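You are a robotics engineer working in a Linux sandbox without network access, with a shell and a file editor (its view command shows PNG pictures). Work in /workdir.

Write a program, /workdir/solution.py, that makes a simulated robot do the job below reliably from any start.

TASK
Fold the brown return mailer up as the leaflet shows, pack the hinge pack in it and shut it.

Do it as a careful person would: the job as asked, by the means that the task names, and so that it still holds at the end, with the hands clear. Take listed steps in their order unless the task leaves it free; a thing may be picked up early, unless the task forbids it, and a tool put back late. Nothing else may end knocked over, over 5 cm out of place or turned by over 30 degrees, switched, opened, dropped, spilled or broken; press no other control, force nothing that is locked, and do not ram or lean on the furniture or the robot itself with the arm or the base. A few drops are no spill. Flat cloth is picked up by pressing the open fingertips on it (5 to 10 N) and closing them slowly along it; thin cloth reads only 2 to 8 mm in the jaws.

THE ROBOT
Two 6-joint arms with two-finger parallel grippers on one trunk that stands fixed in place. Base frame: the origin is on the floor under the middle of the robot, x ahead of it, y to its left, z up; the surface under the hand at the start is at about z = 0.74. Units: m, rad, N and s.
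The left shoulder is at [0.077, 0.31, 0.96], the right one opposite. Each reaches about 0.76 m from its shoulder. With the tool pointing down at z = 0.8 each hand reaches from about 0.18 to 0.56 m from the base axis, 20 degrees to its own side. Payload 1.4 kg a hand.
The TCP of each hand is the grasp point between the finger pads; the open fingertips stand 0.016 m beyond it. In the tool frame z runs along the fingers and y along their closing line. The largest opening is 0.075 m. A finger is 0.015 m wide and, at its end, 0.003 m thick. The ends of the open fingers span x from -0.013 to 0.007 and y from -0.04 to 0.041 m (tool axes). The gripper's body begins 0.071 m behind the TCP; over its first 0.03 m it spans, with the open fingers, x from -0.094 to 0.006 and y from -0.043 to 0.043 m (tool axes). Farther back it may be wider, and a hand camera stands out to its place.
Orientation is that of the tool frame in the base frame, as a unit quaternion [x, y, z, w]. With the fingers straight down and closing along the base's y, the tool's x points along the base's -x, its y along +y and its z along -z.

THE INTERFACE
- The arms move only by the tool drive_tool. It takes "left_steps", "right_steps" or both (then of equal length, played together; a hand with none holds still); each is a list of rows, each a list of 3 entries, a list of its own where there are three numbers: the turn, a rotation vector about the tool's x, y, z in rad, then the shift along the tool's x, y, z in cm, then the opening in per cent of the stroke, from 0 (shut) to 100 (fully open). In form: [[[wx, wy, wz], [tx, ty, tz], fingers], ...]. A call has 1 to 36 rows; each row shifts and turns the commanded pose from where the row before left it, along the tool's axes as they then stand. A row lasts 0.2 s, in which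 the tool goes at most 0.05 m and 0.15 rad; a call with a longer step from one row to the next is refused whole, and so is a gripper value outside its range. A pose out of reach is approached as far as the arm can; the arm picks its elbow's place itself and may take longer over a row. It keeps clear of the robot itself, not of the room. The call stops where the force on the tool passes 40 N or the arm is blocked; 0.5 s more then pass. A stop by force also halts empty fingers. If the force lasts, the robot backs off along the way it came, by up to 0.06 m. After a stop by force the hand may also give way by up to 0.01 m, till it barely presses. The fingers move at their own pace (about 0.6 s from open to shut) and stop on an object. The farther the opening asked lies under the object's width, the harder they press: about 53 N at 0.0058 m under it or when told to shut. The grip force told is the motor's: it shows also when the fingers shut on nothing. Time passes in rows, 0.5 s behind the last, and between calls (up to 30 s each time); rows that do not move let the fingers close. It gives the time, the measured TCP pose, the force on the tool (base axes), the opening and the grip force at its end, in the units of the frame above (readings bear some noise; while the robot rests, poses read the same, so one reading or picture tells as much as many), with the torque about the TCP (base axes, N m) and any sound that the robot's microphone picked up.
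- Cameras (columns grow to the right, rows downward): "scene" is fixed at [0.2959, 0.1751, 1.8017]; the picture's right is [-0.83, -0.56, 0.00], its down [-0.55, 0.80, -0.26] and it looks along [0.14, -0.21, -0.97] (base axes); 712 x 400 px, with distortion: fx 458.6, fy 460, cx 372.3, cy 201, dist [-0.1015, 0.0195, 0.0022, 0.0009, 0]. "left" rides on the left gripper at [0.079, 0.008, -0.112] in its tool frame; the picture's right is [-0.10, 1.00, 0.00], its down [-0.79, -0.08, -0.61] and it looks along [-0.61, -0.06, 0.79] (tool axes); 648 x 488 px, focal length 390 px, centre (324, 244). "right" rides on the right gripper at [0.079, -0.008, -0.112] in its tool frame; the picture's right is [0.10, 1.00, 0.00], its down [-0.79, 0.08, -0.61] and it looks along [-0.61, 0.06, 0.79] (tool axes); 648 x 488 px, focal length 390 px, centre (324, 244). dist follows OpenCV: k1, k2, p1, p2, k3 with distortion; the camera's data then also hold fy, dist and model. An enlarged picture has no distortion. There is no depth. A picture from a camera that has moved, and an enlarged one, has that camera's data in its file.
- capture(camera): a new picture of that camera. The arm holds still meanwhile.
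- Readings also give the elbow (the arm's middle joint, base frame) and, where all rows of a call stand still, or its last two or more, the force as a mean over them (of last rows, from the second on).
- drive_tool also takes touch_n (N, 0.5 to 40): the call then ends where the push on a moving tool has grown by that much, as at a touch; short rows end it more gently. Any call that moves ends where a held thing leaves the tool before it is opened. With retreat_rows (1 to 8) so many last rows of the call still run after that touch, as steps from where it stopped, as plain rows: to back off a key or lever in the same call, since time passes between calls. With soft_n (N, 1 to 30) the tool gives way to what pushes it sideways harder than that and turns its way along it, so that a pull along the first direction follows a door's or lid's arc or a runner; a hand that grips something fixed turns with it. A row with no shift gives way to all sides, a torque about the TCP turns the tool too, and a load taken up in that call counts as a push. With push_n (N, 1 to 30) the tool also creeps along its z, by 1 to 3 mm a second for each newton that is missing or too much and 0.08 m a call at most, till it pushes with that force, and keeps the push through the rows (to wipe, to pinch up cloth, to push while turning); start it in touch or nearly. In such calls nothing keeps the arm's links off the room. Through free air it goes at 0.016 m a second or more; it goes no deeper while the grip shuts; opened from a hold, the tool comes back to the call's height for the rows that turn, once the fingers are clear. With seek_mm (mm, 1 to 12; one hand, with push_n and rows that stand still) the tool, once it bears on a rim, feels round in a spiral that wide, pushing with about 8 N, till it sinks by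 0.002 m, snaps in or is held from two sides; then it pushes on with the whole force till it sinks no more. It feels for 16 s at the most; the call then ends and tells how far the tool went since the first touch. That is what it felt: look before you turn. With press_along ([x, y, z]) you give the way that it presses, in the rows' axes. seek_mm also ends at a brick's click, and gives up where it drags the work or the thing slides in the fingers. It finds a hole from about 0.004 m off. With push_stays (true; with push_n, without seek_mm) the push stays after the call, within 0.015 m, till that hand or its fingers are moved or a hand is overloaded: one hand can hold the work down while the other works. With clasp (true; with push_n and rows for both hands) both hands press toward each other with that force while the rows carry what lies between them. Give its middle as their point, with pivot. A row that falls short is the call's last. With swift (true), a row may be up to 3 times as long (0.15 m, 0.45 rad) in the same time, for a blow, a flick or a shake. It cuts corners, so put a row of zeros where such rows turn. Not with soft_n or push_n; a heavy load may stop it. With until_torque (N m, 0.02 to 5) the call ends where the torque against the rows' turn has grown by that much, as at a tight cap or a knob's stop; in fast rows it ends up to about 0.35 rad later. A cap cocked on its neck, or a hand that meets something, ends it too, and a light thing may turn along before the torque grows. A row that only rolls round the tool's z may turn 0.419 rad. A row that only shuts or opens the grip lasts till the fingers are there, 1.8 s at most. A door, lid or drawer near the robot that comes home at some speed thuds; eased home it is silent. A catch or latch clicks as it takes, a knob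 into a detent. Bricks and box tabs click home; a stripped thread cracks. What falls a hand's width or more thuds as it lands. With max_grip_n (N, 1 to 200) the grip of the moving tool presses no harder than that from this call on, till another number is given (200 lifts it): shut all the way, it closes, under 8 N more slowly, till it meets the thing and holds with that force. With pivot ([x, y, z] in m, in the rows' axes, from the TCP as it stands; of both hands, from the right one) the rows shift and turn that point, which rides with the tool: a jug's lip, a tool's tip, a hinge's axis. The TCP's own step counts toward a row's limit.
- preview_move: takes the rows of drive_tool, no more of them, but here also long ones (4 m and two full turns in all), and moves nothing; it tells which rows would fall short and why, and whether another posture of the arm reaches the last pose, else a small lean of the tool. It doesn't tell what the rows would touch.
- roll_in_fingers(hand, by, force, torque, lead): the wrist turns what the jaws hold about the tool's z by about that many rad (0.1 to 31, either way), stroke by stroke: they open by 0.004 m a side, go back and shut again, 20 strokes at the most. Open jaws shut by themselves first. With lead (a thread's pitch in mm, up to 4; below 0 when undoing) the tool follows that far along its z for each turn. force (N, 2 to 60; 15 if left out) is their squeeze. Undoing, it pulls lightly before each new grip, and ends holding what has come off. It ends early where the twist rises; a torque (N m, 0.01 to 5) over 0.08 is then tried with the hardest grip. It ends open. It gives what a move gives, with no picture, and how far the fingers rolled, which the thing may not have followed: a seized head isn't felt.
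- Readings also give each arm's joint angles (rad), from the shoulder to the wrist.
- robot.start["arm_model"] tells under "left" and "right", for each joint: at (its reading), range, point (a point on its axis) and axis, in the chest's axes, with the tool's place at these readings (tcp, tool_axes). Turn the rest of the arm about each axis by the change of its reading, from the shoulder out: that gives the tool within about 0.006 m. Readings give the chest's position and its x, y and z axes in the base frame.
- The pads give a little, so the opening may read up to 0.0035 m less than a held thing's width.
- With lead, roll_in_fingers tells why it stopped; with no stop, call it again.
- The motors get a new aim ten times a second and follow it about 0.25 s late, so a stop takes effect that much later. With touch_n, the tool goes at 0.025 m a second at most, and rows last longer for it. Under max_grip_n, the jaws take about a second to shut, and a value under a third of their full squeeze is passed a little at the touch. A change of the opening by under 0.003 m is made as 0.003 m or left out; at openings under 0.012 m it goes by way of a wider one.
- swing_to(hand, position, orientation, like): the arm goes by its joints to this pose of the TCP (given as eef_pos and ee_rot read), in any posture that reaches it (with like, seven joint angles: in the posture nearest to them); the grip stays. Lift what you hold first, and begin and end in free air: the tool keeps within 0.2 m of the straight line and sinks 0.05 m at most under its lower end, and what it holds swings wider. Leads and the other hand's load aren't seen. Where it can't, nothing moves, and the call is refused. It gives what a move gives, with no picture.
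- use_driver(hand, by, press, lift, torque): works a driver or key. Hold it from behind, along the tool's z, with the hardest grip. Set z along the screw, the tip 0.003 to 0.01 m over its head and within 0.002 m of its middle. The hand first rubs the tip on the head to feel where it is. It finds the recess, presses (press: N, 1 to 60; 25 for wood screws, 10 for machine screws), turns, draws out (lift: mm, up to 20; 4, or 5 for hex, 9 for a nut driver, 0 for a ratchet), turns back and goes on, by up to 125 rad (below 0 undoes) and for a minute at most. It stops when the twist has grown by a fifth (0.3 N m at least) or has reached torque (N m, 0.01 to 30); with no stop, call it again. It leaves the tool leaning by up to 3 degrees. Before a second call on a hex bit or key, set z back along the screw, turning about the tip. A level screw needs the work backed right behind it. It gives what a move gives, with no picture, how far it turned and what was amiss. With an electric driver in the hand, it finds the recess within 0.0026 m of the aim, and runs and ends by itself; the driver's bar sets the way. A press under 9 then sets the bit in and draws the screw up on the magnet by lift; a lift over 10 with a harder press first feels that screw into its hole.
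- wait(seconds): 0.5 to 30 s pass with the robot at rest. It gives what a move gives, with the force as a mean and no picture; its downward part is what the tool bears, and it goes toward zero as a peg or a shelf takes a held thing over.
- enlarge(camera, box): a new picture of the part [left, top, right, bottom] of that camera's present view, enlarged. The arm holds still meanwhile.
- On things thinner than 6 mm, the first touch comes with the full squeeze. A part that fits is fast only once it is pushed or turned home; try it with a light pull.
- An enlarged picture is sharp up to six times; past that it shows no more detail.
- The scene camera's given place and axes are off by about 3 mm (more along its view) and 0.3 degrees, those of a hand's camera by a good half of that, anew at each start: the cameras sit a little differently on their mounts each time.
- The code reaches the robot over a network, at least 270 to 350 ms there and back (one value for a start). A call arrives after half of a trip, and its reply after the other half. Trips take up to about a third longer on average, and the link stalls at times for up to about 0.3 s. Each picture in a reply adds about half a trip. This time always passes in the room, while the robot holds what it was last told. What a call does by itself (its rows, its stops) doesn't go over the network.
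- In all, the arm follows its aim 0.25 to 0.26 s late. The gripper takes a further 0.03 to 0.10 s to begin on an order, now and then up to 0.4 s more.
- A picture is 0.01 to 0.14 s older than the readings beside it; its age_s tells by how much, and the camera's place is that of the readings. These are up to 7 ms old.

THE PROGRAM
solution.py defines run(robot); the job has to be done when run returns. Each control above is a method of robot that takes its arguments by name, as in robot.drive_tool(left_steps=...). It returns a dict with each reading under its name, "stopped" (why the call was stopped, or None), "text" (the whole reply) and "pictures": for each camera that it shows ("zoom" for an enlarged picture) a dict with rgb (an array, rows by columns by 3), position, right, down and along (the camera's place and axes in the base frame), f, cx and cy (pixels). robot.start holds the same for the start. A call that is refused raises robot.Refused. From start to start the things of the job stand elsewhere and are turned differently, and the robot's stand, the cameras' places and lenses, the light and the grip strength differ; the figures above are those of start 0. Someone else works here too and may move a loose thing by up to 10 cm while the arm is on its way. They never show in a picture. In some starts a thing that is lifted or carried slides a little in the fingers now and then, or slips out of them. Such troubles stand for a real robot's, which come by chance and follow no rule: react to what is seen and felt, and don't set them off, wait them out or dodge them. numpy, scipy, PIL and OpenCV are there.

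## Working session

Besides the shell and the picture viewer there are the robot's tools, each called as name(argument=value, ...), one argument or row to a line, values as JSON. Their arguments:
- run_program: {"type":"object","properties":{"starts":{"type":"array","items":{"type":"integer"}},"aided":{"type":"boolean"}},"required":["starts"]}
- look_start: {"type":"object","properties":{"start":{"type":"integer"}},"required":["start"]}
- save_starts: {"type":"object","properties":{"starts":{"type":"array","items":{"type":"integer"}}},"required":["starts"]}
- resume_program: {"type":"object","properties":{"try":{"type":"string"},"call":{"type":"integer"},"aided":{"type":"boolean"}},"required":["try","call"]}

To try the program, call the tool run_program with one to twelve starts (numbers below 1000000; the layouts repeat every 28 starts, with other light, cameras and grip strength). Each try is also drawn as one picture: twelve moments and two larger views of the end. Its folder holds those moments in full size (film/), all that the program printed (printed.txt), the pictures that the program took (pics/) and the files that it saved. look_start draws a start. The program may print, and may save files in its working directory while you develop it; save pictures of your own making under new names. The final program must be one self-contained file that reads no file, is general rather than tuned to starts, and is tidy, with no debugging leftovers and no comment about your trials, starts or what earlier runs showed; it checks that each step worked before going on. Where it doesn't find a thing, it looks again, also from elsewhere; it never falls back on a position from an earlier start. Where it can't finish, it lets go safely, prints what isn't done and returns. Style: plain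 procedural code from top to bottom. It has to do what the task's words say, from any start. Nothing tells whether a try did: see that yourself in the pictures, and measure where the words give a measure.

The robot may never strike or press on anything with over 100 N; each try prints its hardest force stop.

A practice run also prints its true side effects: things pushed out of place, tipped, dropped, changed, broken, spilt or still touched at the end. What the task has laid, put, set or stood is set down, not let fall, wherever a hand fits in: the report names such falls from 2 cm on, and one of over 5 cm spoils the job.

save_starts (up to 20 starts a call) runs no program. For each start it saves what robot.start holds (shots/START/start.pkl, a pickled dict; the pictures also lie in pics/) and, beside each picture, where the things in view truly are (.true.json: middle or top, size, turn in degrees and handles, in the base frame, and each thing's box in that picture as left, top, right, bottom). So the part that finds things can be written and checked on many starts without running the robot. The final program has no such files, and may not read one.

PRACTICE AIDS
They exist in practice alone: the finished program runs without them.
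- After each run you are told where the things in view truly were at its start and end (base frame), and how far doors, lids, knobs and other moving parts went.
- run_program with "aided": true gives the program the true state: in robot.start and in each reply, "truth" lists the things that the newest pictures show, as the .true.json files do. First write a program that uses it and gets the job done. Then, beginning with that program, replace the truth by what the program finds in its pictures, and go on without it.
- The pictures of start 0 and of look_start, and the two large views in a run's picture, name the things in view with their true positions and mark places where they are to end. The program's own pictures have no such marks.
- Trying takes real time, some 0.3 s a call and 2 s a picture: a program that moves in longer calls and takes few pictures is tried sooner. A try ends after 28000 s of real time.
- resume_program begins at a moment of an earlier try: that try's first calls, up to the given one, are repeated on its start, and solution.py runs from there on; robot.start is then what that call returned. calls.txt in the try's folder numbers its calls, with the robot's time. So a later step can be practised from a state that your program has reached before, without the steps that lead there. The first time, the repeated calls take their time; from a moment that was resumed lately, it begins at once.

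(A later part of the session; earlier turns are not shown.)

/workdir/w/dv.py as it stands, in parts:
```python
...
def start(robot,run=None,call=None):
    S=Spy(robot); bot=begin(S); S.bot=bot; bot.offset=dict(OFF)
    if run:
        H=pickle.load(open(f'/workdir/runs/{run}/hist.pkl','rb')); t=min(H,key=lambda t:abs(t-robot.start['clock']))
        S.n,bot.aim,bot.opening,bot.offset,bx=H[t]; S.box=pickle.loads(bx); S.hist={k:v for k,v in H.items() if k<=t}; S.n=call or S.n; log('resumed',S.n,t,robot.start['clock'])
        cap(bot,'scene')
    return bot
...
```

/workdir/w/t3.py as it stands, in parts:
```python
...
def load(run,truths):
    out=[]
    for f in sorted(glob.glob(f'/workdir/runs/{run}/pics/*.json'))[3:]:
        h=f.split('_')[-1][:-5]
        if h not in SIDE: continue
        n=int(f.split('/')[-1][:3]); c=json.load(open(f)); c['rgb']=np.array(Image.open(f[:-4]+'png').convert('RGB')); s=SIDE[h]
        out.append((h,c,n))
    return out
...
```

```bash
cd /workdir; cat w/src/b_see.py
```

```text
# ---------------------------------------------------------------- the things' shapes

def mailer_panels():
    """For each panel: its parent, a point and the direction of its crease, and its outline in the flat blank."""
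    panels = {"base": (None, None, None, [(-93, -54), (93, -54), (93, 54), (-93, 54)]),
              "front": ("base", (0, -54), (-1, 0), [(-90.5, -54), (-90.5, -107), (90.5, -107), (90.5, -54)]),
              "back": ("base", (0, 54), (1, 0), [(-90.5, 54), (90.5, 54), (90.5, 107), (-90.5, 107)]),
              "lid": ("back", (0, 107.1), (1, 0), [(-83, 107), (83, 107), (83, 212), (-83, 212)]),
              "flap": ("lid", (0, 211.5), (1, 0), [(-78, 212), (78, 212), (78, 239), (72, 254), (56, 260.6),
                                                   (-56, 260.6), (-72, 254), (-78, 239)])}
    ear = [(90.5, 57), (138, 57), (140.5, 60), (140.5, 88), (116, 103), (90.5, 105)]
    wing = [(83, 110.5), (96, 114), (108, 124), (119, 139), (127, 153.5), (127, 191), (83, 206)]
    for hand, side in SIDE.items():
        for name, parent, x, outline in (
                ("front ear", "front", 90, [(x, -y) for x, y in ear]), ("back ear", "back", 90, ear), ("wing", "lid", 82, wing),
                ("outer", "base", 93.3, [(93.3, -55.8), (146.3, -55.8), (146.3, 55.8), (93.3, 55.8)]),
                ("top", hand + " outer", 146.3, [(146.3, -51.5), (153.3, -51.3), (153.3, 51.3), (146.3, 51.5)]),
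                ("inner", hand + " top", 153.3, [(153.3, -51.3), (205.2, -48.6), (205.2, 48.6), (153.3, 51.3)])):
            panels[hand + " " + name] = parent, (-side * x, 0), (0, side), [(-side * x, y) for x, y in outline]
    return panels


MAILER = SimpleNamespace(panels=mailer_panels(), thickness=CARD)
PACK = SimpleNamespace(panels={"pack": (None, None, None, [(-50, -26), (50, -26), (50, 26), (-50, 26)])}, thickness=0.026)


def placed(shape, x, y, yaw):
    return SimpleNamespace(shape=shape, origin=vec(x, y, TABLE), axes=turn(UP, yaw), angles={})


def yaw_of(thing):
    return azimuth(thing.axes[:, 0])


def spot(thing, x, y, z=0.0):
    """The place of a point given in mm in a thing's frame."""
    return thing.origin + thing.axes @ vec(x, y, z) / 1000


def corners(thing):
    """The corners of each panel, on both of its faces."""
    frames, found = {}, {}
    for name, (parent, point, axis, outline) in thing.shape.panels.items():
        R, p = frames.get(parent, (thing.axes, thing.origin))
        if name in thing.angles:
            hinge, Q = vec(*point, CARD * 500) / 1000, turn(vec(*axis, 0), thing.angles[name])
            R, p = R @ Q, p + R @ (hinge - Q @ hinge)
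        frames[name] = R, p
        found[name] = p + vec(*[(x / 1000, y / 1000, z) for z in (0, thing.shape.thickness) for x, y in outline]) @ R.T
    return found


def raised_card(box):
    """Points all over those parts of the mailer that stand up from the table."""
    faces = [points[:len(points) // 2] for points in corners(box).values()] if box else []
    points = vec(*[a + (b - a) * t for face in faces for a, b in product(face, face) for t in (0.1, 0.3, 0.5)]).reshape(-1, 3)
    return points[points[:, 2] > TABLE + 0.02]


def nudged(thing, change, loose=()):
    """A copy of a thing, shifted (m), turned (rad) and with its loose creases bent (degrees) by a list of numbers."""
    angles = {**thing.angles, **{name: thing.angles.get(name, 0) + more for name, more in zip(loose, change[6:])}}
    return SimpleNamespace(shape=thing.shape, origin=thing.origin + change[:3], axes=rot(change[3:6]) @ thing.axes, angles=angles)


# ---------------------------------------------------------------- seeing

def view_of(bot, camera, picture):
    """A picture's redness and yellowness, which tell card, wood and grey apart in any light, and where it was taken from."""
    logs = np.log(cv2.GaussianBlur(picture["rgb"].astype(np.float32), (0, 0), 1.0) + 4)
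    view = SimpleNamespace(camera=camera, red=logs[..., 0] - logs[..., 1], yellow=logs[..., 0] - logs[..., 2], burnt=logs[..., 0] > np.log(255),
                           f=picture["f"], centre=vec(picture["cx"], picture["cy"]), place=vec(*picture["position"]),
                           axes=np.stack([picture["right"], picture["down"], picture["along"]], 1))
    if camera in SIDE:
        p, R = read_pose(bot, camera)
        view.joints, view.place, view.axes = joints(bot, camera), R.T @ (view.place - p), R.T @ view.axes
    return view


def lens(view, offset, mount):
    """A view's calibrated projection: from places to pixels and depths."""
    p, R = true_pose(view.camera, view.joints, offset[view.camera]) if view.camera in SIDE else (np.zeros(3), np.eye(3))
    place, axes = p + R @ (view.place + mount[view.camera][:3]), R @ rot(mount[view.camera][3:]) @ view.axes

    def project(points):
        seen = (points - place) @ axes
        return view.centre + view.f * seen[..., :2] / np.maximum(seen[..., 2:], 0.01), seen[..., 2]
    return project


def scene_view(bot, centre, radius):
    """An enlarged picture of what lies within a radius of a place."""
    pixel, depth = lens(bot.scene, bot.offset, bot.mount)(centre)
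    low, high = (np.clip(pixel + sign * radius * bot.scene.f / depth, 0, bot.scene.red.shape[::-1]) for sign in (-1, 1))
    return view_of(bot, "scene", bot.robot.enlarge(camera="scene", box=[int(n) for n in (*low, *high)])["pictures"]["zoom"])


def hand_view(bot, hand):
    return view_of(bot, hand, bot.robot.capture(camera=hand)["pictures"][hand])


def sampled(image, pixels):
    return map_coordinates(image, [pixels[..., 1] - 0.5, pixels[..., 0] - 0.5], order=1, cval=np.nan)


def main_tint(red, yellow):
    """Redness and yellowness of what most of some pixels show."""
    near = np.abs(yellow - np.nanpercentile(yellow, 55)) < 0.06
    return np.median(red[near]), np.median(yellow[near])


def silhouette(view, project, thing):
    """The pixels that a thing covers, and each panel's outline as numbers of its corners."""
    mask, outlines, first = np.zeros(view.red.shape, np.uint8), [], 0
    for name, points in corners(thing).items():
        pixels, depth = project(points)
        if depth.min() > 0.02:
            hull = cv2.convexHull(pixels.astype(np.float32), returnPoints=False)[:, 0]
            cv2.fillConvexPoly(mask, np.int32((pixels[hull] - 0.5) * 16), 1, shift=4)
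            outlines.append((name, first + hull))
        first += len(points)
    return mask, outlines


def likeness(view, mask, shape):
    """For each pixel 1 where it has the shape's colour, 0 on the table, and no number on anything else."""
    away = cv2.distanceTransform(1 - mask, cv2.DIST_L2, 3)
    around = (away > 6) & (away < 70)
    if min(around.sum(), mask.sum()) < 100:
        return np.full(mask.shape, np.nan)
    red, yellow = main_tint(view.red[around], view.yellow[around])
    if shape is PACK:
        return np.clip((yellow - view.yellow) / 0.2, 0, 1)
    if view.burnt[around].mean() > 0.3:
        red, yellow = main_tint(view.red[mask > 0], view.yellow[mask > 0]) - vec(0.06, 0.1)
    foreign = ((view.yellow < yellow - 0.12) & ~view.burnt) | ((cv2.blur(view.red, (5, 5)) > red + 0.125) & (away > 8))
    return np.where(cv2.dilate(np.uint8(foreign), np.ones((5, 5))), np.nan, np.clip((view.red - red) / 0.056, -0.3, 1.5))


def find_edges(view, project, thing, reach):
    """Looks for the thing's silhouette within some metres of where it should be."""
    mask, outlines = silhouette(view, project, thing)
    points = np.concatenate(list(corners(thing).values()))
    pixels, depth = project(points)
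    samples = [(a, b, t, name) for name, hull in outlines for a, b in zip(hull, np.roll(hull, -1))
               for count in [int(min(np.linalg.norm(points[b] - points[a]) / 0.005, np.linalg.norm(pixels[b] - pixels[a]) / 4))]
               for t in (np.arange(count) + 0.5) / max(count, 1)]
    a, b, t, names = (np.array(column) for column in zip(*samples or [(0, 1, 0.5, "")]))
    at, deep = project(points[a] + (points[b] - points[a]) * t[:, None])
    normal = (pixels[b] - pixels[a])[:, ::-1] * vec(1, -1)
    normal /= np.linalg.norm(normal, axis=1, keepdims=True)
    across = lambda image, steps: sampled(image, at[:, None] + steps[:, None] * normal[:, None])
    free = across(mask.astype(np.float32), vec(1.5, 3, 6)).sum(1) < 0.3
    span = max(3, int(reach * view.f / max(np.median(deep), 0.1)))
    steps = np.arange(-span - 4, span + 4.1, 0.5)
    profile = across(likeness(view, mask, thing.shape), steps)
    drop = sum(profile[:, 8 - k:len(steps) - 8 - k] - profile[:, 8 + k:len(steps) - 8 + k] for k in (2, 4, 6, 8)) / 4
    best = (np.nan_to_num(drop) - 0.15 * np.abs(steps[8:-8]) / span).argmax(1)
    hit = free & (np.nan_to_num(drop[np.arange(len(best)), best]) > 0.4)
    return SimpleNamespace(a=a[hit], b=b[hit], t=t[hit, None], normal=normal[hit], names=names[hit],
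                           pixels=(at + steps[8:-8][best, None] * normal)[hit],
                           in_sight=names[free & np.isfinite(drop[:, 2 * span])])


def misfit(project, points, edges):
    """How many pixels a thing's outline lies off the edges that were found."""
    pixels = project(points[edges.a] + (points[edges.b] - points[edges.a]) * edges.t)[0]
    return ((pixels - edges.pixels) * edges.normal).sum(1)


def solve(residuals, x, spread, scale):
    """Robust least squares over numbers that are expected near zero; gives them and their uncertainty."""
    for _ in range(5):
        r = residuals(x)
        J = np.stack([residuals(x + step) - r for step in np.diag(spread) * 0.01], 1) * 100
        weight = 0.15 / (1 + (r / scale) ** 2)
        covariance = np.linalg.inv(J.T * weight @ J + np.eye(len(x)))
        x = x - spread * (covariance @ (J.T @ (weight * r) + x / spread))
    return x, spread * np.sqrt(np.diag(covariance))


def fit(bot, views, thing, spread, loose=(), reach=0.02):
    """Fits a thing's pose and its loose creases to its silhouette in some views."""
    lenses = [lens(view, bot.offset, bot.mount) for view in views]
    change = np.zeros(len(spread))

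    def residuals(change):
        points = np.concatenate(list(corners(nudged(thing, change, loose)).values()))
        return np.concatenate([misfit(project, points, found) for project, found in zip(lenses, edges)])

    for near in np.geomspace(reach, 0.003, 5):
        edges = [find_edges(view, project, nudged(thing, change, loose), near) for view, project in zip(views, lenses)]
        change, doubt = solve(residuals, change, spread, near * 350)
    agreeing = np.concatenate([found.names for found in edges])[np.abs(residuals(change)) < 3]
    in_sight = np.concatenate([found.in_sight for found in edges])
    return SimpleNamespace(thing=nudged(thing, change, loose), doubt=doubt, edges=edges, agreeing=agreeing, in_sight=in_sight,
                           share=len(agreeing) / max(len(in_sight), 1))


def roughly(bot, views, thing, loose, far):
    """Shifts, turns and bends a thing, from near or far, till it covers the most of what has its colour."""
    lenses = [lens(view, bot.offset, bot.mount) for view in views]
    masks = lambda trial: [silhouette(view, project, trial)[0] for view, project in zip(views, lenses)]
    scores = [np.nan_to_num(np.clip(likeness(view, mask, thing.shape), 0, 1) - 0.5) for view, mask in zip(views, masks(thing))]
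    covered = lambda trial: sum(score[mask > 0].sum() / score.size for score, mask in zip(scores, masks(trial)))
    if far:
        thing = max((nudged(thing, vec(x, y, 0, 0, 0, 10 * yaw)) for x, y, yaw in product(np.linspace(-0.1, 0.1, 9), repeat=3)), key=covered)
    steps = [step for step in np.diag(np.r_[0.004, 0.004, 0, 0, 0, 0.03, [4] * len(loose)]) if step.any()]
    for size in (4, 2, 1):
        for _ in range(25):
            best = max((nudged(thing, sign * size * step, loose) for step in steps for sign in (-1, 1)), key=covered)
            if covered(best) < covered(thing) + size * 5e-5:
                break
            thing = best
    return thing


LYING = vec(0.03, 0.03, 1e-5, 1e-5, 1e-5, 0.2)
FLOATING = vec(0.03, 0.03, 0.02, 0.08, 0.08, 0.1)
CELL = 0.004
MAP_X, MAP_Y = np.arange(0.1, 0.86, CELL), np.arange(-0.66, 0.56, CELL)


def top_view(bot, view, height):
    """Maps of how much redder and yellower than the table a view shows a level plane."""
    places = np.stack(np.broadcast_arrays(MAP_X[:, None], MAP_Y, TABLE + height), -1)
    pixels, depth = lens(view, bot.offset, bot.mount)(places)
    red, yellow = (np.where(depth > 0.02, sampled(image, pixels), np.nan) for image in (view.red, view.yellow))
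    middle = (np.abs(places[..., 0] - 0.52) < 0.2) & (np.abs(places[..., 1] + 0.12) < 0.35)
    tint = main_tint(red[middle], yellow[middle])
    return red - tint[0], yellow - tint[1]


def search(score, shape, band, yaws):
    """The pose at which a flat shape covers the most of a map's score, and a band round it the least."""
    half = int(np.abs([panel[3][i] for panel in shape.panels.values() for i in range(len(panel[3]))]).max() / 1000 / CELL * 1.15) + band
    padded, best = np.pad(np.float32(score), half), (-np.inf, None)
    for yaw in yaws:
        inside = np.zeros((2 * half + 1,) * 2, np.uint8)
        for points in corners(placed(shape, 0, 0, yaw)).values():
            cv2.fillConvexPoly(inside, cv2.convexHull(np.int32(np.round(points[:, 1::-1] / CELL) + half)), 1)
        around = cv2.dilate(inside, np.ones((2 * band + 1,) * 2)) - inside
        _, value, _, (j, i) = cv2.minMaxLoc(cv2.matchTemplate(padded, np.float32(inside / inside.sum() - around / around.sum()), cv2.TM_CCORR))
        if value > best[0]:
            best = value, placed(shape, MAP_X[i], MAP_Y[j], yaw)
    return best


def is_wood(red, yellow):
    return (red > -0.055) & (red < 0.028) & (yellow > -0.13) & (yellow < 0.09)


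def is_card(red, yellow):
    return (red >= 0.028) & (red < 0.09) & (yellow > 0.04)


def spot_blank(bot, view):
    red, yellow = top_view(bot, view, CARD)
    value, blank = search(1.0 * (red >= 0.028) - is_wood(red, yellow), MAILER, 5, range(0, 360, 4))
    return blank if value > 0.8 else None


def spot_pack(bot, view):
    """The pack is a patch of white with a blue stripe, with the table all round it."""
    red, yellow = top_view(bot, view, PACK.thickness * 0.8)
    blue = cv2.boxFilter(np.float32(yellow < -0.42), -1, (21, 21))
    score = np.where(yellow < -0.12, np.where(blue > 0.02, 1.0, 0.3), np.isnan(yellow) * 0.3)
    value, pack = search(score, PACK, 5, range(0, 180, 6))
    return pack if value > 0.55 else None
```

```bash
cd /workdir; cat w/src/c_find.py w/src/g_run.py; cat w/H w/G; cat w/spy.py
```

```text
def apart(thing, other):
    """How far a thing's middle or its ends lie from those of another."""
    return max(np.linalg.norm(spot(thing, x, 0) - spot(other, x, 0)) for x in (-50, 50))


def lookouts(hand, target, count, height):
    """Poses above some height, as unlike each other as may be, from which a hand's camera sees a place."""
    poses = []
    for lean, toward, fin, distance in product((0, 20, 40, 55), range(0, 360, 45), range(0, 360, 30), (0.24, 0.32, 0.4)):
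        R = finned(leaning(lean * heading(toward)), heading(fin))
        p = target - R @ (CAMERA + distance * vec(-0.45, 0, 0.89))
        parts = p + np.array([TIP, CAMERA * 1.25, KNUCKLE, WRIST]) @ R.T
        clear = parts[:, 2].min() > TABLE + height and parts[:, 0].max() < 0.6 and (parts[:, 1] * SIDE[hand]).min() > -0.2
        if clear and margin(hand, parts[0], R) > 0.2:
            poses.append((inverse(hand, p, R)[0], parts[0], R))
    chosen = poses[:1]
    while 0 < len(chosen) < count:
        chosen.append(max(poses, key=lambda pose: min(np.linalg.norm(pose[0] - other[0]) for other in chosen)))
    return [pose[1:] for pose in chosen]


def hand_views(bot, hand, target, count, height):
    views = []
    for P, R in lookouts(hand, target, count, height):
        move(bot, hand, swung(bot, hand, goal(bot, hand, P, R, 0)))
        views.append(hand_view(bot, hand))
    park(bot, hand)
    return views


def discover(bot, spotter, name):
    """Searches the table for a thing, from above and then with the hands' cameras."""
    view = scene_view(bot, vec(0.5, -0.05, TABLE), 0.5)
    thing = spotter(bot, view)
    for hand in sorted(bot.parked):
        for view in hand_views(bot, hand, vec(0.52, 0.1 * SIDE[hand], TABLE), 3, 0.22) if thing is None else ():
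            thing = thing or spotter(bot, view)
    if thing is None:
        raise Trouble(f"the {name} can't be seen")
    return thing


def look(bot, *loose, views=()):
    """Measures the mailer's pose and some of its creases, with the free hands' cameras too if the view from above won't do."""
    views = [*views, scene_view(bot, spot(bot.box, 0, 40, 40), 0.3)]
    for hand in sorted(bot.parked) + [None]:
        for far in (False, True):
            found = fit(bot, views, roughly(bot, views, bot.box, loose, far), np.r_[LYING, [10] * len(loose)], loose, 0.012)
            if found.share > 0.65 and found.doubt[:2].max() < 0.002:
                bot.box = found.thing
                return bot.box
        views += hand_views(bot, hand, spot(found.thing, 0, 0, 30), 1, 0.24) if hand else []
    raise Trouble("the mailer doesn't look as it should")


def adjust(bot, rounds):
    """Solves for the arms' offsets and the cameras' mounts that best explain all views of the lying blank."""
    def unpack(x):
        return dict(zip(SIDE, x[:24].reshape(2, 12))), dict(zip((*SIDE, "scene"), x[24:42].reshape(3, 6)))

    def residuals(x):
        offset, mount = unpack(x)
        return 0.3 * np.concatenate([misfit(lens(view, offset, mount), points, edges)
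                                     for (blank, sights), change in zip(rounds, x[42:].reshape(-1, 6))
                                     for points in [np.concatenate(list(corners(nudged(blank, change)).values()))]
                                     for view, edges in sights])

    spread = np.r_[np.repeat([0.03, 0.03, 0.005, 0.012] * 2 + [0.002, 0.0035] * 2 + [0.004, 0.005], 3), np.tile(LYING, len(rounds))]
    x = np.zeros(len(spread))
    for scale in (10, 1):
        x = solve(residuals, x, spread, scale)[0]
    bot.offset, bot.mount = unpack(x)
    return nudged(rounds[-1][0], x[-6:])


def calibrate(bot, count, height):
    """Learns how the arms and the cameras stand off their readings, from pictures of the blank."""
    blank = look(bot)
    views = [view for hand in SIDE for view in hand_views(bot, hand, spot(blank, 0, 40), count, height)]
    if apart(look(bot), blank) > 0.002:
        raise Trouble("the blank has been moved")
    views.append(scene_view(bot, spot(blank, 0, 40, 40), 0.3))
    for reach in (0.04, 0.02, 0.01):
        fits = [fit(bot, [view], bot.box, FLOATING, reach=reach) for view in views]
        sights = [(view, found.edges[0]) for view, found in zip(views, fits) if found.share > 0.65 and len(found.agreeing) > 40]
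        if any(sum(view.camera == hand for view, _ in sights) < 2 for hand in SIDE):
            raise Trouble("the hands' cameras don't make out the blank")
        bot.box = adjust(bot, bot.rounds + [(blank, sights)])
    bot.rounds.append((blank, sights))


def survey(bot):
    """Finds the table's front, right and left rim, and what stands at its back."""
    red, yellow = top_view(bot, scene_view(bot, vec(0.5, -0.05, TABLE), 0.6), 0)
    wood, card, grey = is_wood(red, yellow), is_card(red, yellow), yellow <= -0.13
    top = 1.0 * wood - (np.isfinite(red) & ~wood & ~card & ~grey)
    beside = top[np.abs(MAP_X - 0.55) < 0.25].sum(0) < 5
    right, left = MAP_Y[beside & (MAP_Y < -0.4)].max(initial=-0.6), MAP_Y[beside & (MAP_Y > 0.15)].min(initial=0.45)
    before = top[:, (MAP_Y > right + 0.02) & (MAP_Y < left - 0.02)].sum(1) < 0
    bot.rim = MAP_X[before & (MAP_X < 0.35)].max(initial=0.15), right, left
    places = MAP_X[:, None] + 1j * MAP_Y
    taken = grey & (places.real > 0.63) & (inland(bot, places) > 0.02) & (off_pack(bot.pack, places) > 0.035)
    bot.room = cv2.distanceTransform(1 - cv2.morphologyEx(np.uint8(taken), cv2.MORPH_OPEN, np.ones((4, 4))), cv2.DIST_L2, 5) * CELL


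def planar(point):
    """Places on the table are x + iy."""
    return point[..., 0] + 1j * point[..., 1]


def spatial(place, height):
    return vec(place.real, place.imag, TABLE + height)


def inland(bot, places):
    front, right, left = bot.rim
    return np.minimum(places.real - front, np.minimum(places.imag - right, left - places.imag))


def room_at(bot, places):
    return map_coordinates(bot.room, [(places.real - MAP_X[0]) / CELL, (places.imag - MAP_Y[0]) / CELL], order=0, mode="nearest")


def off_pack(pack, places):
    local = (places - planar(pack.origin)) / planar(pack.axes[:, 0])
    return np.hypot(np.maximum(np.abs(local.real) - 0.05, 0), np.maximum(np.abs(local.imag) - 0.026, 0))


# ---------------------------------------------------------------- the job

def find_things(bot):
    park(bot, *SIDE)
    bot.box = discover(bot, spot_blank, "blank")
    calibrate(bot, 6, 0.08)
    find_pack(bot)
    survey(bot)


def make_ready(bot):
    set_pack_aside(bot, needed=False)
    bot.box = discover(bot, spot_blank, "blank")
    slide_blank(bot)
    calibrate(bot, 7, 0.05)
    set_pack_aside(bot)


def clear_hands(bot):
    """Sets down what is held, lets go and parks the hands."""
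    for hand in sorted(SIDE.keys() - bot.parked):
        if gap(bot, hand) > 0.045 and bot.reply[hand + "_grip_force"] > 15:
            with suppress(Trouble):
                move(bot, hand, [slack(bot, hand, UP * (TABLE + 0.01 - where(bot, hand)[0][2]))], step=0.01, touch_n=8)
        with suppress(Trouble):
            let_go(bot, hand)


STEPS = (("find the mailer and the hinge pack", find_things),
         ("lay the blank ready", make_ready),
         ("raise the front and the back wall", raise_walls),
         ("fold the left ears and side wall", partial(close_end, hand="left")),
         ("fold the right ears and side wall", partial(close_end, hand="right")),
         ("pack the hinge pack", stow_pack),
         ("fold the right wing", partial(fold_wing, hand="right")),
         ("fold the left wing", partial(fold_wing, hand="left")),
         ("fold the flap", crease_flap),
         ("shut the lid", shut_lid))


def begin(robot):
    bot = SimpleNamespace(robot=robot, reply=robot.start, box=None, clicks=0, parked=set(), adrift=set(), rounds=[], opening=dict.fromkeys(SIDE, 100.0),
                          offset=dict.fromkeys(SIDE, np.zeros(12)), mount=dict.fromkeys((*SIDE, "scene"), np.zeros(6)))
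    bot.aim = {hand: read_pose(bot, hand) for hand in SIDE}
    bot.scene = view_of(bot, "scene", robot.start["pictures"]["scene"])
    return bot


def attempt(bot, name, step):
    for _ in range(4):
        try:
            step(bot)
            return True
        except (Trouble, bot.robot.Refused) as trouble:
            print(f"Trying to {name}: {trouble}.")
            clear_hands(bot)
    return False


def run(robot):
    bot = begin(robot)
    for done, (name, step) in enumerate(STEPS):
        if not attempt(bot, name, step):
            print("Not done:", "; ".join(name for name, _ in STEPS[done:]))
            return
    print("The mailer is folded, packed and shut.")
#!/bin/bash
/workdir/w/G "$1" "$2" ${3:-140} "s/ (L|R)(BE|FE|IW|OW|WT|LW)=[0-9]+//g; s/ (B|F)=(8[89]|9[01])//g; s/ P[0-9]+,.*//; s/<[a-z_]* / /; $4"
#!/bin/bash
# G run-glob pattern [width]
for d in /workdir/runs/$1; do echo "# $(basename $d)"; grep -E "$2" $d/log.txt | sed -E "${4:-s/ (L|R)(BE|FE|IW|OW|WT)=(8[5-9]|9[0-5])//g; s/ (B|F)=(8[89]|9[01])//g}; s/ P[0-9]+,[-0-9]+,753,y[-0-9]+,t0//; s/<[a-z_]+ / /" | cut -c1-${3:-170}; done
import sys,pickle,inspect,time,traceback,importlib
sys.path.insert(0,'/workdir/w')
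import numpy as np, final as F
from final import *
JOINTS=[]
LOG=open('log.txt','w')
def log(*a): print(*a,file=LOG,flush=True)
def I(v): return '('+' '.join('%.0f'%x for x in v)+')'
SHORT={'front wall':'F','back wall':'B','lid':'Lid','tuck flap':'Flap'}
GENERIC={'drive','move','f','<lambda>','wait','scene_view','hand_view','<listcomp>','attempt','go','run','wrapped_','<module>'}
def exerted(bot,h,point=TIP):
    q=joints(bot,h); return np.linalg.solve(jacobian(h,q,point).T,STIFFNESS*(inverse(h,*bot.aim[h])[0]-q))
class Spy:
    def __init__(s,robot): s.r=robot; s.start=robot.start; s.Refused=robot.Refused; s.n=0; s.T={}; s.now={}; s.take(robot.start); s.bot=None; s.last=''
    def take(s,r):
        t=r.get('truth')
        if t:
            if isinstance(t,dict): t=t.get('things',t)
            s.now={x['name'].replace('brown return mailer','').strip():x for x in t}; s.T.update(s.now)
    def state(s):
        ab=lambda n:SHORT.get(n) or ''.join(w[0] for w in n.split()).upper()
        o=' '.join(f"{ab(n)}={x['now']:.0f}" for n,x in sorted(s.now.items()) if 'now' in x and abs(x['now'])>2.9)
        if '' in s.now: m=s.now['']; o+=' |%.0f %.0f %.0f y%.0f t%.0f'%(*(np.array(m['centre'])*1000),m['yaw'],m['tilt'])
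        if 'hinge pack' in s.now: m=s.now['hinge pack']; o+=' P%.0f,%.0f,%.0f,y%.0f,t%.0f'%(*(np.array(m['centre'])*1000),m['yaw'],m['tilt'])
        return o
    def __getattr__(s,name):
        def f(**kw):
            r=getattr(s.r,name)(**kw); s.n+=1; s.take(r); bot=s.bot
            fr=inspect.currentframe(); names=[]
            while fr:
                if fr.f_code.co_filename.endswith('final.py') and fr.f_code.co_name not in GENERIC: names.append(fr.f_code.co_name)
                fr=fr.f_back
            o=f"[{s.n}] {'<'.join(names[:2])}"
            if name in('drive_tool','wait'):
                old=bot.reply; bot.reply=r; box=getattr(bot,'box',None)
                for h in SIDE:
                    if h not in bot.parked and box: o+=f" {h[0]}{I(box.axes.T@(where(bot,h)[0]-box.origin)*1000)} f{I(box.axes.T@exerted(bot,h)[:3])} c{np.linalg.norm(r[h+'_contact_force']):.0f} g{gap(bot,h)*1000:.0f}"
                    if h not in bot.parked and JOINTS: o+=f" q{I(joints(bot,h)*1000)} L{I((inverse(h,*bot.aim[h])[0]-joints(bot,h))*1000)}"
                bot.reply=old
                extra=[l[-150:] for l in r['text'].split('\n') if not l.startswith(('clock','left_','right_','chest','right joints','left joints','truth','stops so far'))]
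                log(o,s.state(),*(['!!']+extra if extra and name=='drive_tool' else []))
            else: log(o,name,kw.get('camera'))
            return r
        return f
def wrap(name,after):
    g=getattr(F,name)
    def wrapped_(*a,**k):
        r=g(*a,**k); after(r,*a,**k); return r
    setattr(F,name,wrapped_)
def err(bot,t):
    m=bot.robot.T.get('' if t.shape is MAILER else 'hinge pack'); per=360 if t.shape is MAILER else 180
    o='at %.0f %.0f y%.0f'%(*t.origin[:2]*1000,yaw_of(t))
    g=getattr(bot,'gauge',(0,0,0)); c=complex(*m['centre'][:2]) if m else 0; d=planar(t.origin)-(g[0]+(c-g[1])*np.exp(1j*np.radians(g[2])))
    if m: o+=' err %.1f %.1f y%.1f'%(d.real*1000,d.imag*1000,(yaw_of(t)-m['yaw']-g[2]+per/2)%per-per/2)
    return o
LAST={}
wrap('fit',lambda r,*a,**k:LAST.update(r=r))
wrap('look',lambda r,bot,*loose,**k:log('  SEEN',err(bot,r),'sh%.2f n%d'%(LAST['r'].share,len(LAST['r'].agreeing)),*['%s=%.0f'%(n,r.angles[n]) for n in loose],'//',bot.robot.state().split('|')[0] if loose else ''))
wrap('find_pack',lambda r,bot:log('  PACK',err(bot,r),'sh%.2f'%LAST['r'].share))
wrap('survey',lambda r,bot:log('  RIM',np.round(bot.rim,2)))
def gauge(r,bot,*n):
    m=bot.robot.T.get(''); bot.gauge=(0,0,0); log('  GAUGE',err(bot,bot.box))
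    if m: bot.gauge=(planar(bot.box.origin),complex(*m['centre'][:2]),wrapped(yaw_of(bot.box)-m['yaw']))
wrap('calibrate',gauge)
wrap('calibrate',lambda r,bot,*n:log('  CAL',len(bot.rounds[-1][1]),err(bot,bot.box),*[I(bot.offset[h]*np.repeat([573,573,1000,573],3)) for h in SIDE],*[I(np.r_[m[:3]*1000,np.degrees(m[3:])*10]) for m in bot.mount.values()]))
def go(robot,run=None,first=0,last=99,tries=1,pre=None):
    S=Spy(robot); saved={}
    if run:
        saved=pickle.load(open(f'/workdir/runs/{run}/state.pkl','rb')); S.n,d=saved[first]; bot=pickle.loads(d); bot.robot=S; bot.reply=robot.start if 'left_eef_pos' in robot.start else bot.reply
        for t in (bot.box,*[b for b,_ in bot.rounds]): t.shape=MAILER
        bot.pack.shape=PACK; vars(bot).setdefault('adrift',set()); saved={k:v for k,v in saved.items() if k<=first}
    else: bot=F.begin(S)
    S.bot=bot
    if pre: pre(bot)
    for i,(name,step) in enumerate(F.STEPS):
        if i<first: continue
        d=dict(vars(bot)); d.pop('robot'); d['reply']={k:v for k,v in bot.reply.items() if k!='pictures'}
        if i>1: d['rounds']=[]
        saved[i]=(S.n,pickle.dumps(SimpleNamespace(**d))); pickle.dump(saved,open('state.pkl','wb'))
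        log(f'== STEP {i} {name} after call {S.n}')
        if i>last: return
        for k in range(tries):
            try: step(bot); break
            except (Trouble,robot.Refused) as e:
                log('== TROUBLE',name,':',e,'@',' '.join(f.name for f in traceback.extract_tb(e.__traceback__)[1:])); print('TROUBLE',i,e)
                if k<tries-1: F.clear_hands(bot)
        else: return
    log('== DONE'); print('DONE')
def overlay(bot,views,r):
    ims=[]
    for v,e in zip(views,r.edges):
        im=np.ascontiguousarray(v.rgb[...,::-1]); pr=lens(v,bot.offset,bot.mount); m=silhouette(v,pr,r.thing)[0]
        cv2.drawContours(im,cv2.findContours(m,cv2.RETR_LIST,cv2.CHAIN_APPROX_NONE)[0],-1,(0,255,0))
        for p in e.pixels: cv2.circle(im,tuple(int(x) for x in p),1,(0,0,255),-1)
        ims.append(cv2.resize(im,None,fx=480/im.shape[0],fy=480/im.shape[0],interpolation=cv2.INTER_AREA))
    return np.hstack(ims)
wrap('view_of',lambda r,bot,cam,pic:setattr(r,'rgb',pic['rgb']))
def keep(r,bot,views,thing,spread,loose=(),reach=0):
    if spread[2]<1e-3 and hasattr(bot,'robot'):
        n=bot.robot.n; cv2.imwrite(f'fit_{n}.jpg',overlay(bot,views,r))
        if thing.shape is MAILER and (r.share<0.7 or r.doubt[:2].max()>0.0008): log('  weak fit sh%.2f n%d'%(r.share,len(r.agreeing)),np.round(r.doubt[:2]*1000,1))
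wrap('fit',keep)
```

```bash
cd /workdir; ls runs/075_start0 runs/075_start0/film | head -70; sed -n '/^\[250\]/,/^\[254\]/p' runs/075_start0/log.txt | cut -c1-330; grep -n -B3 -A6 'come_to<roll_side' runs/075_start1/log.txt | tail -22 | cut -c1-170
```

```text
runs/075_start0:
calls.txt
film
film.png
fit_120.jpg
fit_123.jpg
fit_124.jpg
fit_131.jpg
fit_132.jpg
fit_151.jpg
fit_161.jpg
fit_186.jpg
fit_194.jpg
fit_202.jpg
fit_207.jpg
fit_261.jpg
fit_266.jpg
fit_3.jpg
fit_31.jpg
fit_320.jpg
fit_329.jpg
fit_335.jpg
fit_34.jpg
fit_37.jpg
fit_39.jpg
fit_47.jpg
fit_49.jpg
fit_64.jpg
fit_66.jpg
fit_73.jpg
fit_80.jpg
fit_87.jpg
fit_88.jpg
log.txt
pics
printed.txt
solution.py
state.pkl

runs/075_start0/film:
00_0s.png
01_33s.png
02_60s.png
03_111s.png
04_150s.png
05_192s.png
06_244s.png
07_308s.png
08_390s.png
09_543s.png
10_675s.png
11_813s.png
[250] right_back<close_end l(-108 47 114) f(2 -11 2) c2 g0 r(54 -58 20) f(-4 12 -11) c10 g2 B=93 F=89 LBE=87 LFE=94 LLW=7 Lid=4 RBE=-10 |413 4 743 y-89 t2 P544,275,753,y-90,t0
[251] right_back<close_end l(-159 92 114) f(4 -12 -1) c8 g0 r(54 -58 20) f(-4 12 -11) c10 g2 B=87 F=88 LBE=87 LFE=94 RBE=-10 |413 4 741 y-89 t0 P544,275,753,y-90,t0
[252] roll_side<close_end l(-159 92 115) f(4 -13 -1) c3 g0 r(53 -68 50) f(-1 8 4) c5 g2 B=84 F=51 LBE=87 LFE=94 RBE=-10 |407 1 756 y-89 t14 P544,275,753,y-90,t0
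[253] come_to<roll_side l(-231 -0 23) f(-11 5 -8) c2 g0 r(54 -69 50) f(-0 7 4) c1 g2 B=84 F=51 LBE=87 LFE=94 RBE=-10 |407 1 756 y-89 t14 P544,275,753,y-90,t0 !! the left forearm leant on something, up to 11 N stopped in row 8 (left hand): the arm was blocked; the commanded pose is now the measured one
== TROUBLE fold the left ears and side wall : a move was cut short @ close_end roll_side come_to move drive
[254] let_go<clear_hands l(-231 -1 23) f(3 -2 1) c1 g25 r(54 -69 50) f(-1 7 4) c1 g2 B=84 F=51 LBE=87 LFE=94 RBE=-10 |407 1 756 y-89 t14 P544,275,753,y-90,t0
--
351-[311] right_back<close_end l(-109 47 114) f(2 -12 1) c3 g0 r(55 -56 22) f(-1 -1 -11) c14 g2 B=92 F=90 LBE=89 LFE=93 LLW=7 Lid=4 RBE=-7 |405 -8 743 y-90 t2 P518,280,75
352-[312] right_back<close_end l(-158 90 114) f(-2 3 -0) c4 g0 r(55 -56 22) f(-1 -1 -11) c12 g2 B=86 F=88 LBE=89 RBE=-7 |405 -8 741 y-90 t0 P518,280,753,y-60,t0
353-[313] roll_side<close_end l(-159 90 113) f(-2 4 -0) c1 g0 r(56 -68 50) f(-2 -3 3) c3 g2 B=82 F=52 LBE=89 LFE=93 RBE=-7 |399 -11 756 y-90 t14 P518,280,753,y-60,t0
354:[314] come_to<roll_side l(-232 -11 13) f(-3 2 -2) c6 g0 r(56 -69 50) f(-1 -2 2) c1 g2 B=82 F=52 LBE=89 LFE=93 RBE=-7 |398 -12 756 y-90 t14 P518,280,753,y-60,t0
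355-[315] trace<settle l(-235 -5 14) f(-5 5 -2) c1 g0 r(56 -69 50) f(-1 -2 2) c2 g2 B=82 F=52 LBE=89 LFE=93 RBE=-7 |398 -12 756 y-90 t14 P518,280,753,y-60,t0
356-[316] trace<settle l(-232 -8 14) f(-3 3 -2) c5 g0 r(56 -69 50) f(-2 -2 2) c2 g2 B=82 F=52 LBE=89 LFE=93 RBE=-7 |398 -12 756 y-90 t14 P518,280,753,y-60,t0
357-[317] roll_side<close_end l(-187 -5 13) f(6 -5 4) c3 g0 r(62 -71 47) f(-3 1 3) c2 g2 B=82 F=55 LBE=89 LFE=93 LOW=5 RBE=-7 |397 -20 755 y-91 t11 P520,277,753,y-58,t0
358-[318] roll_side<close_end l(-187 -5 14) f(3 -1 2) c3 g0 r(58 -62 22) f(-3 3 -13) c16 g2 B=81 F=90 LBE=89 LFE=93 LIW=4 LOW=8 LWT=5 RBE=-7 |401 -13 741 y-91 t0 P520,277
359-[319] trace<roll_side l(-172 -8 44) f(4 -4 3) c5 g0 r(58 -62 22) f(-3 3 -13) c14 g2 B=81 F=90 LBE=89 LFE=93 LIW=8 LOW=21 LWT=10 RBE=-7 |401 -13 741 y-91 t0 P520,277,7
360-[320] trace<roll_side l(-163 -10 57) f(2 -2 3) c5 g0 r(58 -62 22) f(-3 3 -13) c14 g2 B=81 F=90 LBE=89 LFE=93 LIW=7 LOW=32 LWT=9 RBE=-7 |401 -13 741 y-91 t0 P520,277,7
--
446-[401] fold_ear<close_end l(-96 -10 12) f(-1 -0 -11) c11 g8 r(111 -28 14) f(2 -3 5) c4 g0 B=88 F=90 LBE=90 LFE=90 LIW=99 LOW=90 LWT=81 RBE=86 RFE=100 |411 -1 741 y-90 
447-[402] fold_ear<close_end l(-96 -10 12) f(-1 -0 -11) c12 g8 r(141 -28 72) f(2 -4 6) c3 g0 F=90 LBE=90 LFE=90 LIW=99 LOW=90 LWT=81 RBE=86 RFE=100 |411 -1 741 y-90 t0 P5
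448-[403] roll_side<close_end l(-93 -7 15) f(-3 -3 1) c5 g8 r(142 -28 72) f(2 -2 6) c2 g0 B=88 F=90 LBE=90 LFE=90 LIW=99 LOW=90 LWT=81 RBE=86 RFE=100 |412 -2 753 y-90 t7 
449:[404] come_to<roll_side l(-93 -7 15) f(-3 -3 1) c2 g8 r(235 -14 11) f(-1 3 -1) c3 g0 B=88 F=90 LBE=90 LFE=90 LIW=99 LOW=90 LWT=81 RFE=100 |412 -2 753 y-90 t7 P520,277
450-[405] trace<settle l(-93 -7 15) f(-3 -3 2) c2 g8 r(234 -7 13) f(-4 0 1) c3 g0 B=88 F=90 LBE=90 LFE=90 LIW=99 LOW=90 LWT=81 RFE=100 |412 -2 753 y-90 t7 P520,277,753,y-
451-[406] roll_side<close_end l(-93 -7 15) f(-3 -3 1) c3 g8 r(185 -12 13) f(-8 -5 4) c3 g0 B=88 F=90 LBE=90 LFE=90 LIW=99 LOW=90 LWT=81 RBE=86 RFE=100 |412 -2 753 y-90 t7
452-[407] roll_side<close_end l(-96 -10 13) f(-0 -0 -11) c13 g8 r(185 -12 13) f(-8 -5 4) c2 g0 B=88 F=90 LBE=90 LFE=90 LIW=99 LOW=90 LWT=81 RBE=86 RFE=100 RIW=5 ROW=10 RW
453-[408] trace<roll_side l(-96 -10 13) f(-1 -0 -11) c11 g8 r(173 -11 40) f(-6 -2 5) c3 g0 B=88 F=90 LBE=90 LFE=90 LIW=99 LOW=90 LWT=81 RBE=86 RFE=100 RIW=8 ROW=21 RWT=10
454-[409] trace<roll_side l(-96 -10 13) f(-1 -1 -11) c12 g8 r(164 -8 57) f(-7 -5 6) c3 g0 B=88 F=90 LBE=90 LFE=90 LIW=99 LOW=90 LWT=81 RBE=86 RFE=100 RIW=7 ROW=33 RWT=9 |
455-[410] trace<roll_side l(-96 -10 13) f(-1 -1 -11) c13 g8 r(153 -8 70) f(-8 -7 4) c3 g0 F=90 LBE=90 LFE=90 LIW=99 LOW=90 LWT=82 RBE=86 RFE=100 RIW=7 ROW=43 RWT=8 |411 -
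```

View /workdir/runs/075_start0/film/11_813s.png

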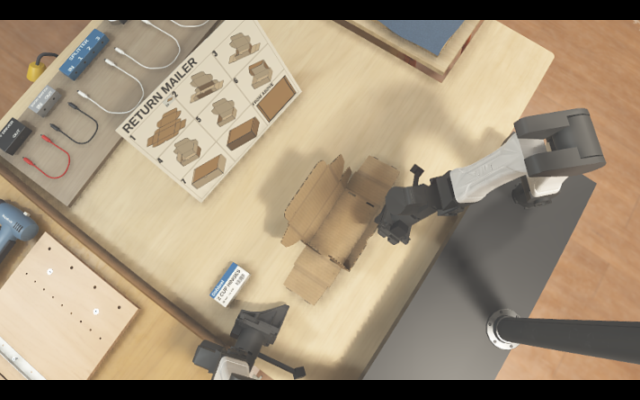

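```bash
cd /workdir; grep -h RIM runs/075_start*/log.txt; python3 - <<'E'
import cv2,numpy as np,json
ims=[]
for s in range(0,28):
    import glob
    f=sorted(glob.glob(f'shots/{s}/pics/*scene.png'))[0]
    im=cv2.resize(cv2.imread(f),(356,200),interpolation=cv2.INTER_AREA)
    cv2.putText(im,str(s),(5,20),0,0.7,(0,0,255),2); ims.append(im)
cv2.imwrite('w/all.jpg',np.vstack([np.hstack(ims[i:i+4]) for i in range(0,28,4)]))
j=json.load(open(glob.glob('shots/0/pics/*scene.true.json')[0]))
for t in (j if isinstance(j,list) else j['things']): print(t['name'],t.get('centre'),t.get('size'))
E
```

```text
  RIM [ 0.15 -0.52  0.39]
  RIM [ 0.24 -0.58  0.35]
  RIM [ 0.19 -0.6   0.3 ]
brown return mailer [0.395, -0.1, 0.741] [0.186, 0.108, 0.003]
hinge pack [0.508, 0.188, 0.753] [0.1, 0.052, 0.026]
brown return mailer inside None [0.142, 0.081]
brown return mailer right front ear [0.307, -0.207, 0.741] None
brown return mailer front wall [0.315, -0.094, 0.741] None
brown return mailer right outer wall [0.385, -0.22, 0.741] None
brown return mailer right wall top [0.383, -0.25, 0.741] None
brown return mailer right inner wall [0.381, -0.279, 0.741] None
brown return mailer right back ear [0.465, -0.22, 0.741] None
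brown return mailer left front ear [0.325, 0.019, 0.741] None
brown return mailer back wall [0.475, -0.107, 0.741] None
brown return mailer left outer wall [0.404, 0.019, 0.741] None
brown return mailer left wall top [0.406, 0.049, 0.741] None
brown return mailer right lid wing [0.547, -0.214, 0.741] None
brown return mailer left back ear [0.483, 0.007, 0.741] None
brown return mailer lid [0.554, -0.113, 0.741] None
```

View /workdir/w/all.jpg

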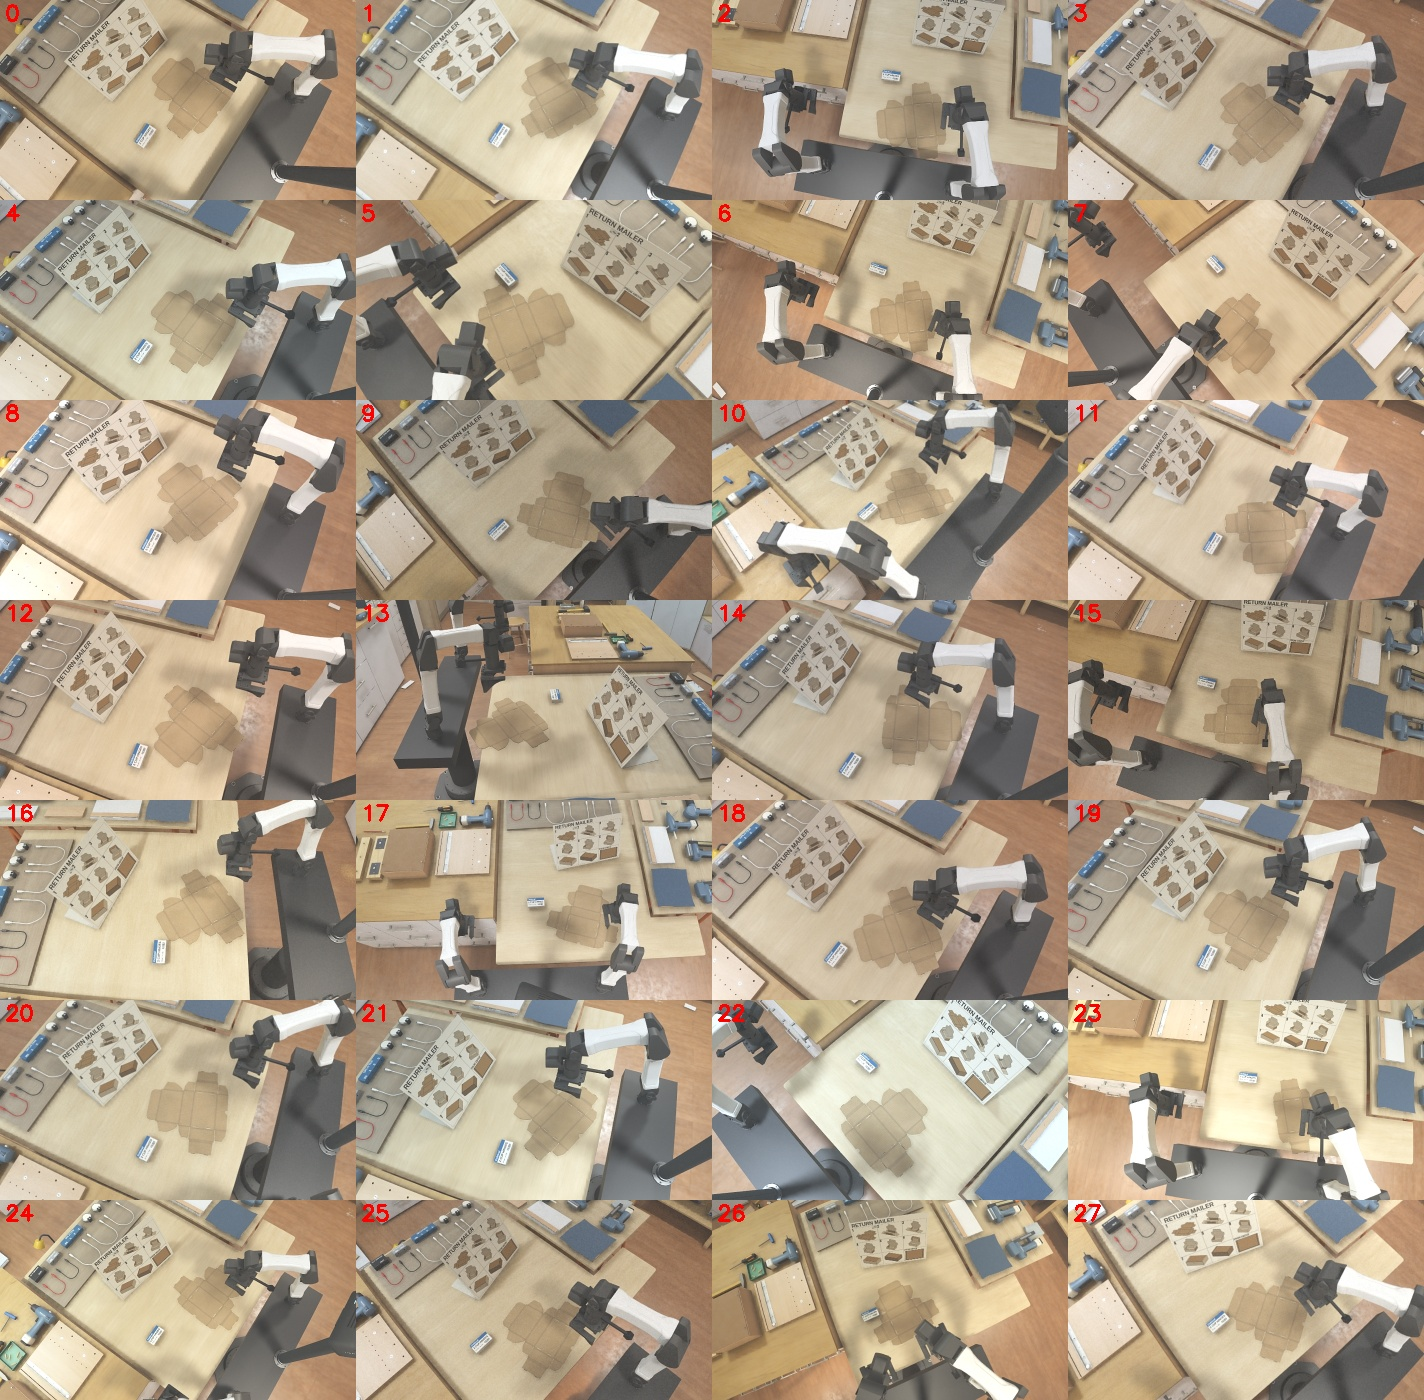

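```bash
cd /workdir; python3 - <<'E'
import cv2,numpy as np,glob
ims=[]
for s,(x,y) in ((17,(150,130)),(13,(200,40)),(23,(100,110)),(22,(70,0))):
    im=cv2.imread(sorted(glob.glob(f'shots/{s}/pics/*scene.png'))[0]); print(im.shape)
    ims.append(cv2.resize(im[y:y+220,x:x+220],None,fx=2,fy=2,interpolation=cv2.INTER_CUBIC))
cv2.imwrite('w/a.jpg',np.vstack([np.hstack(ims[:2]),np.hstack(ims[2:])]))
E
```

```text
(400, 712, 3)
(400, 712, 3)
(400, 712, 3)
(400, 712, 3)
```

View /workdir/w/a.jpg

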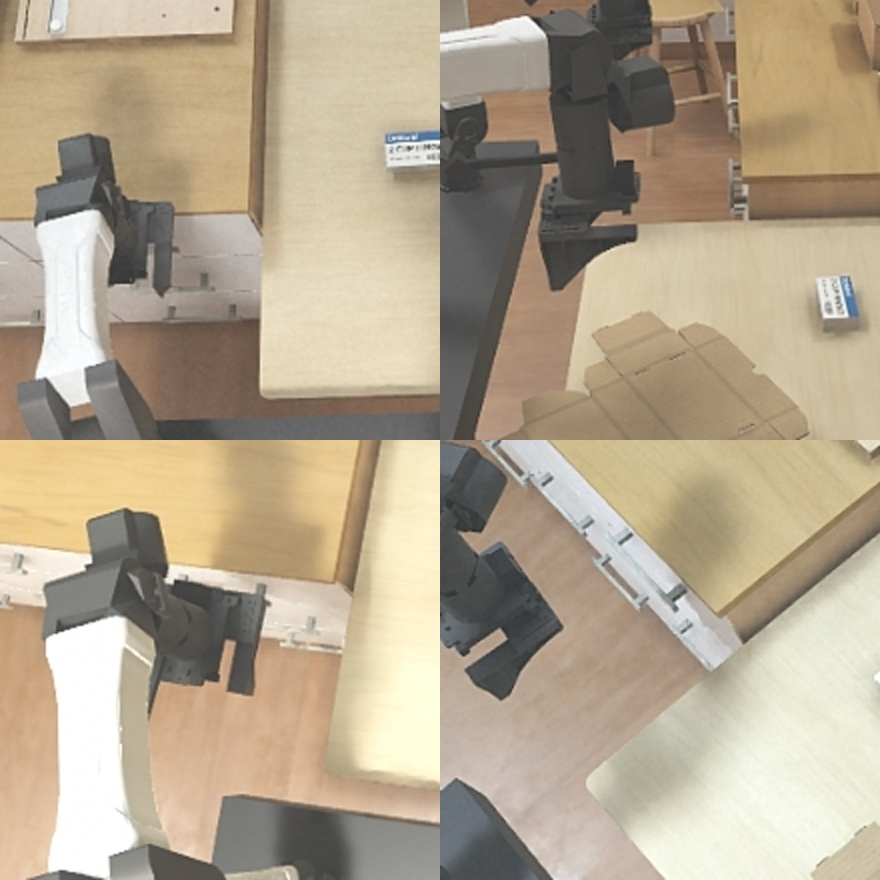

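```bash
cd /workdir; python3 - <<'E'
import cv2,numpy as np,glob,pickle
def ray(s,px):
    p=pickle.load(open(f'shots/{s}/start.pkl','rb'))['pictures']['scene']
    K=np.array([[p['f'],0,p['cx']],[0,p.get('fy',p['f']),p['cy']],[0,0,1]]); d=np.array(p.get('dist',[0]*5),float)
    u=cv2.undistortPoints(np.array([[px]],float),K,d)[0,0]
    return np.array(p['position']), np.array(p['right'])*u[0]+np.array(p['down'])*u[1]+np.array(p['along'])
def at(s,px,z):
    o,d=ray(s,px); return (o+d*(z-o[2])/d[2])[:2]
D={17:((150,130),(248,210),(259,397),(262,30)),13:((200,40),(742-440,177),(590-440,224),(870-440,219)),23:((100,110),(334,583-440),(323,775-440),(379,445-440)),22:((70,0),(720-440,615-440),(583-440,783-440),(870-440,535-440))}
for s,(o,b,t,e) in D.items():
    f=lambda p:np.array(o)+np.array(p)/2
    T=at(s,f(t),0.74); Ee=at(s,f(e),0.74); u=(Ee-T)/np.linalg.norm(Ee-T); n=np.array([-u[1],u[0]])
    print(s,T.round(3),u.round(2),[ (z,np.round([(at(s,f(b),z)-T)@u,(at(s,f(b),z)-T)@n],3).tolist()) for z in (0.8,0.83,0.86,0.9)])
E
```

```text
17 [0.201 0.252] [1.   0.01] [(0.8, [0.254, 0.007]), (0.83, [0.244, 0.001]), (0.86, [0.235, -0.004]), (0.9, [0.222, -0.012])]
13 [0.245 0.354] [ 1.   -0.03] [(0.8, [0.255, 0.042]), (0.83, [0.256, -0.011]), (0.86, [0.257, -0.063]), (0.9, [0.258, -0.133])]
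23 [0.195 0.351] [1. 0.] [(0.8, [0.254, 0.011]), (0.83, [0.248, 0.002]), (0.86, [0.242, -0.007]), (0.9, [0.235, -0.019])]
22 [0.252 0.399] [1.   0.02] [(0.8, [0.254, 0.013]), (0.83, [0.25, -0.006]), (0.86, [0.246, -0.025]), (0.9, [0.24, -0.051])]
```

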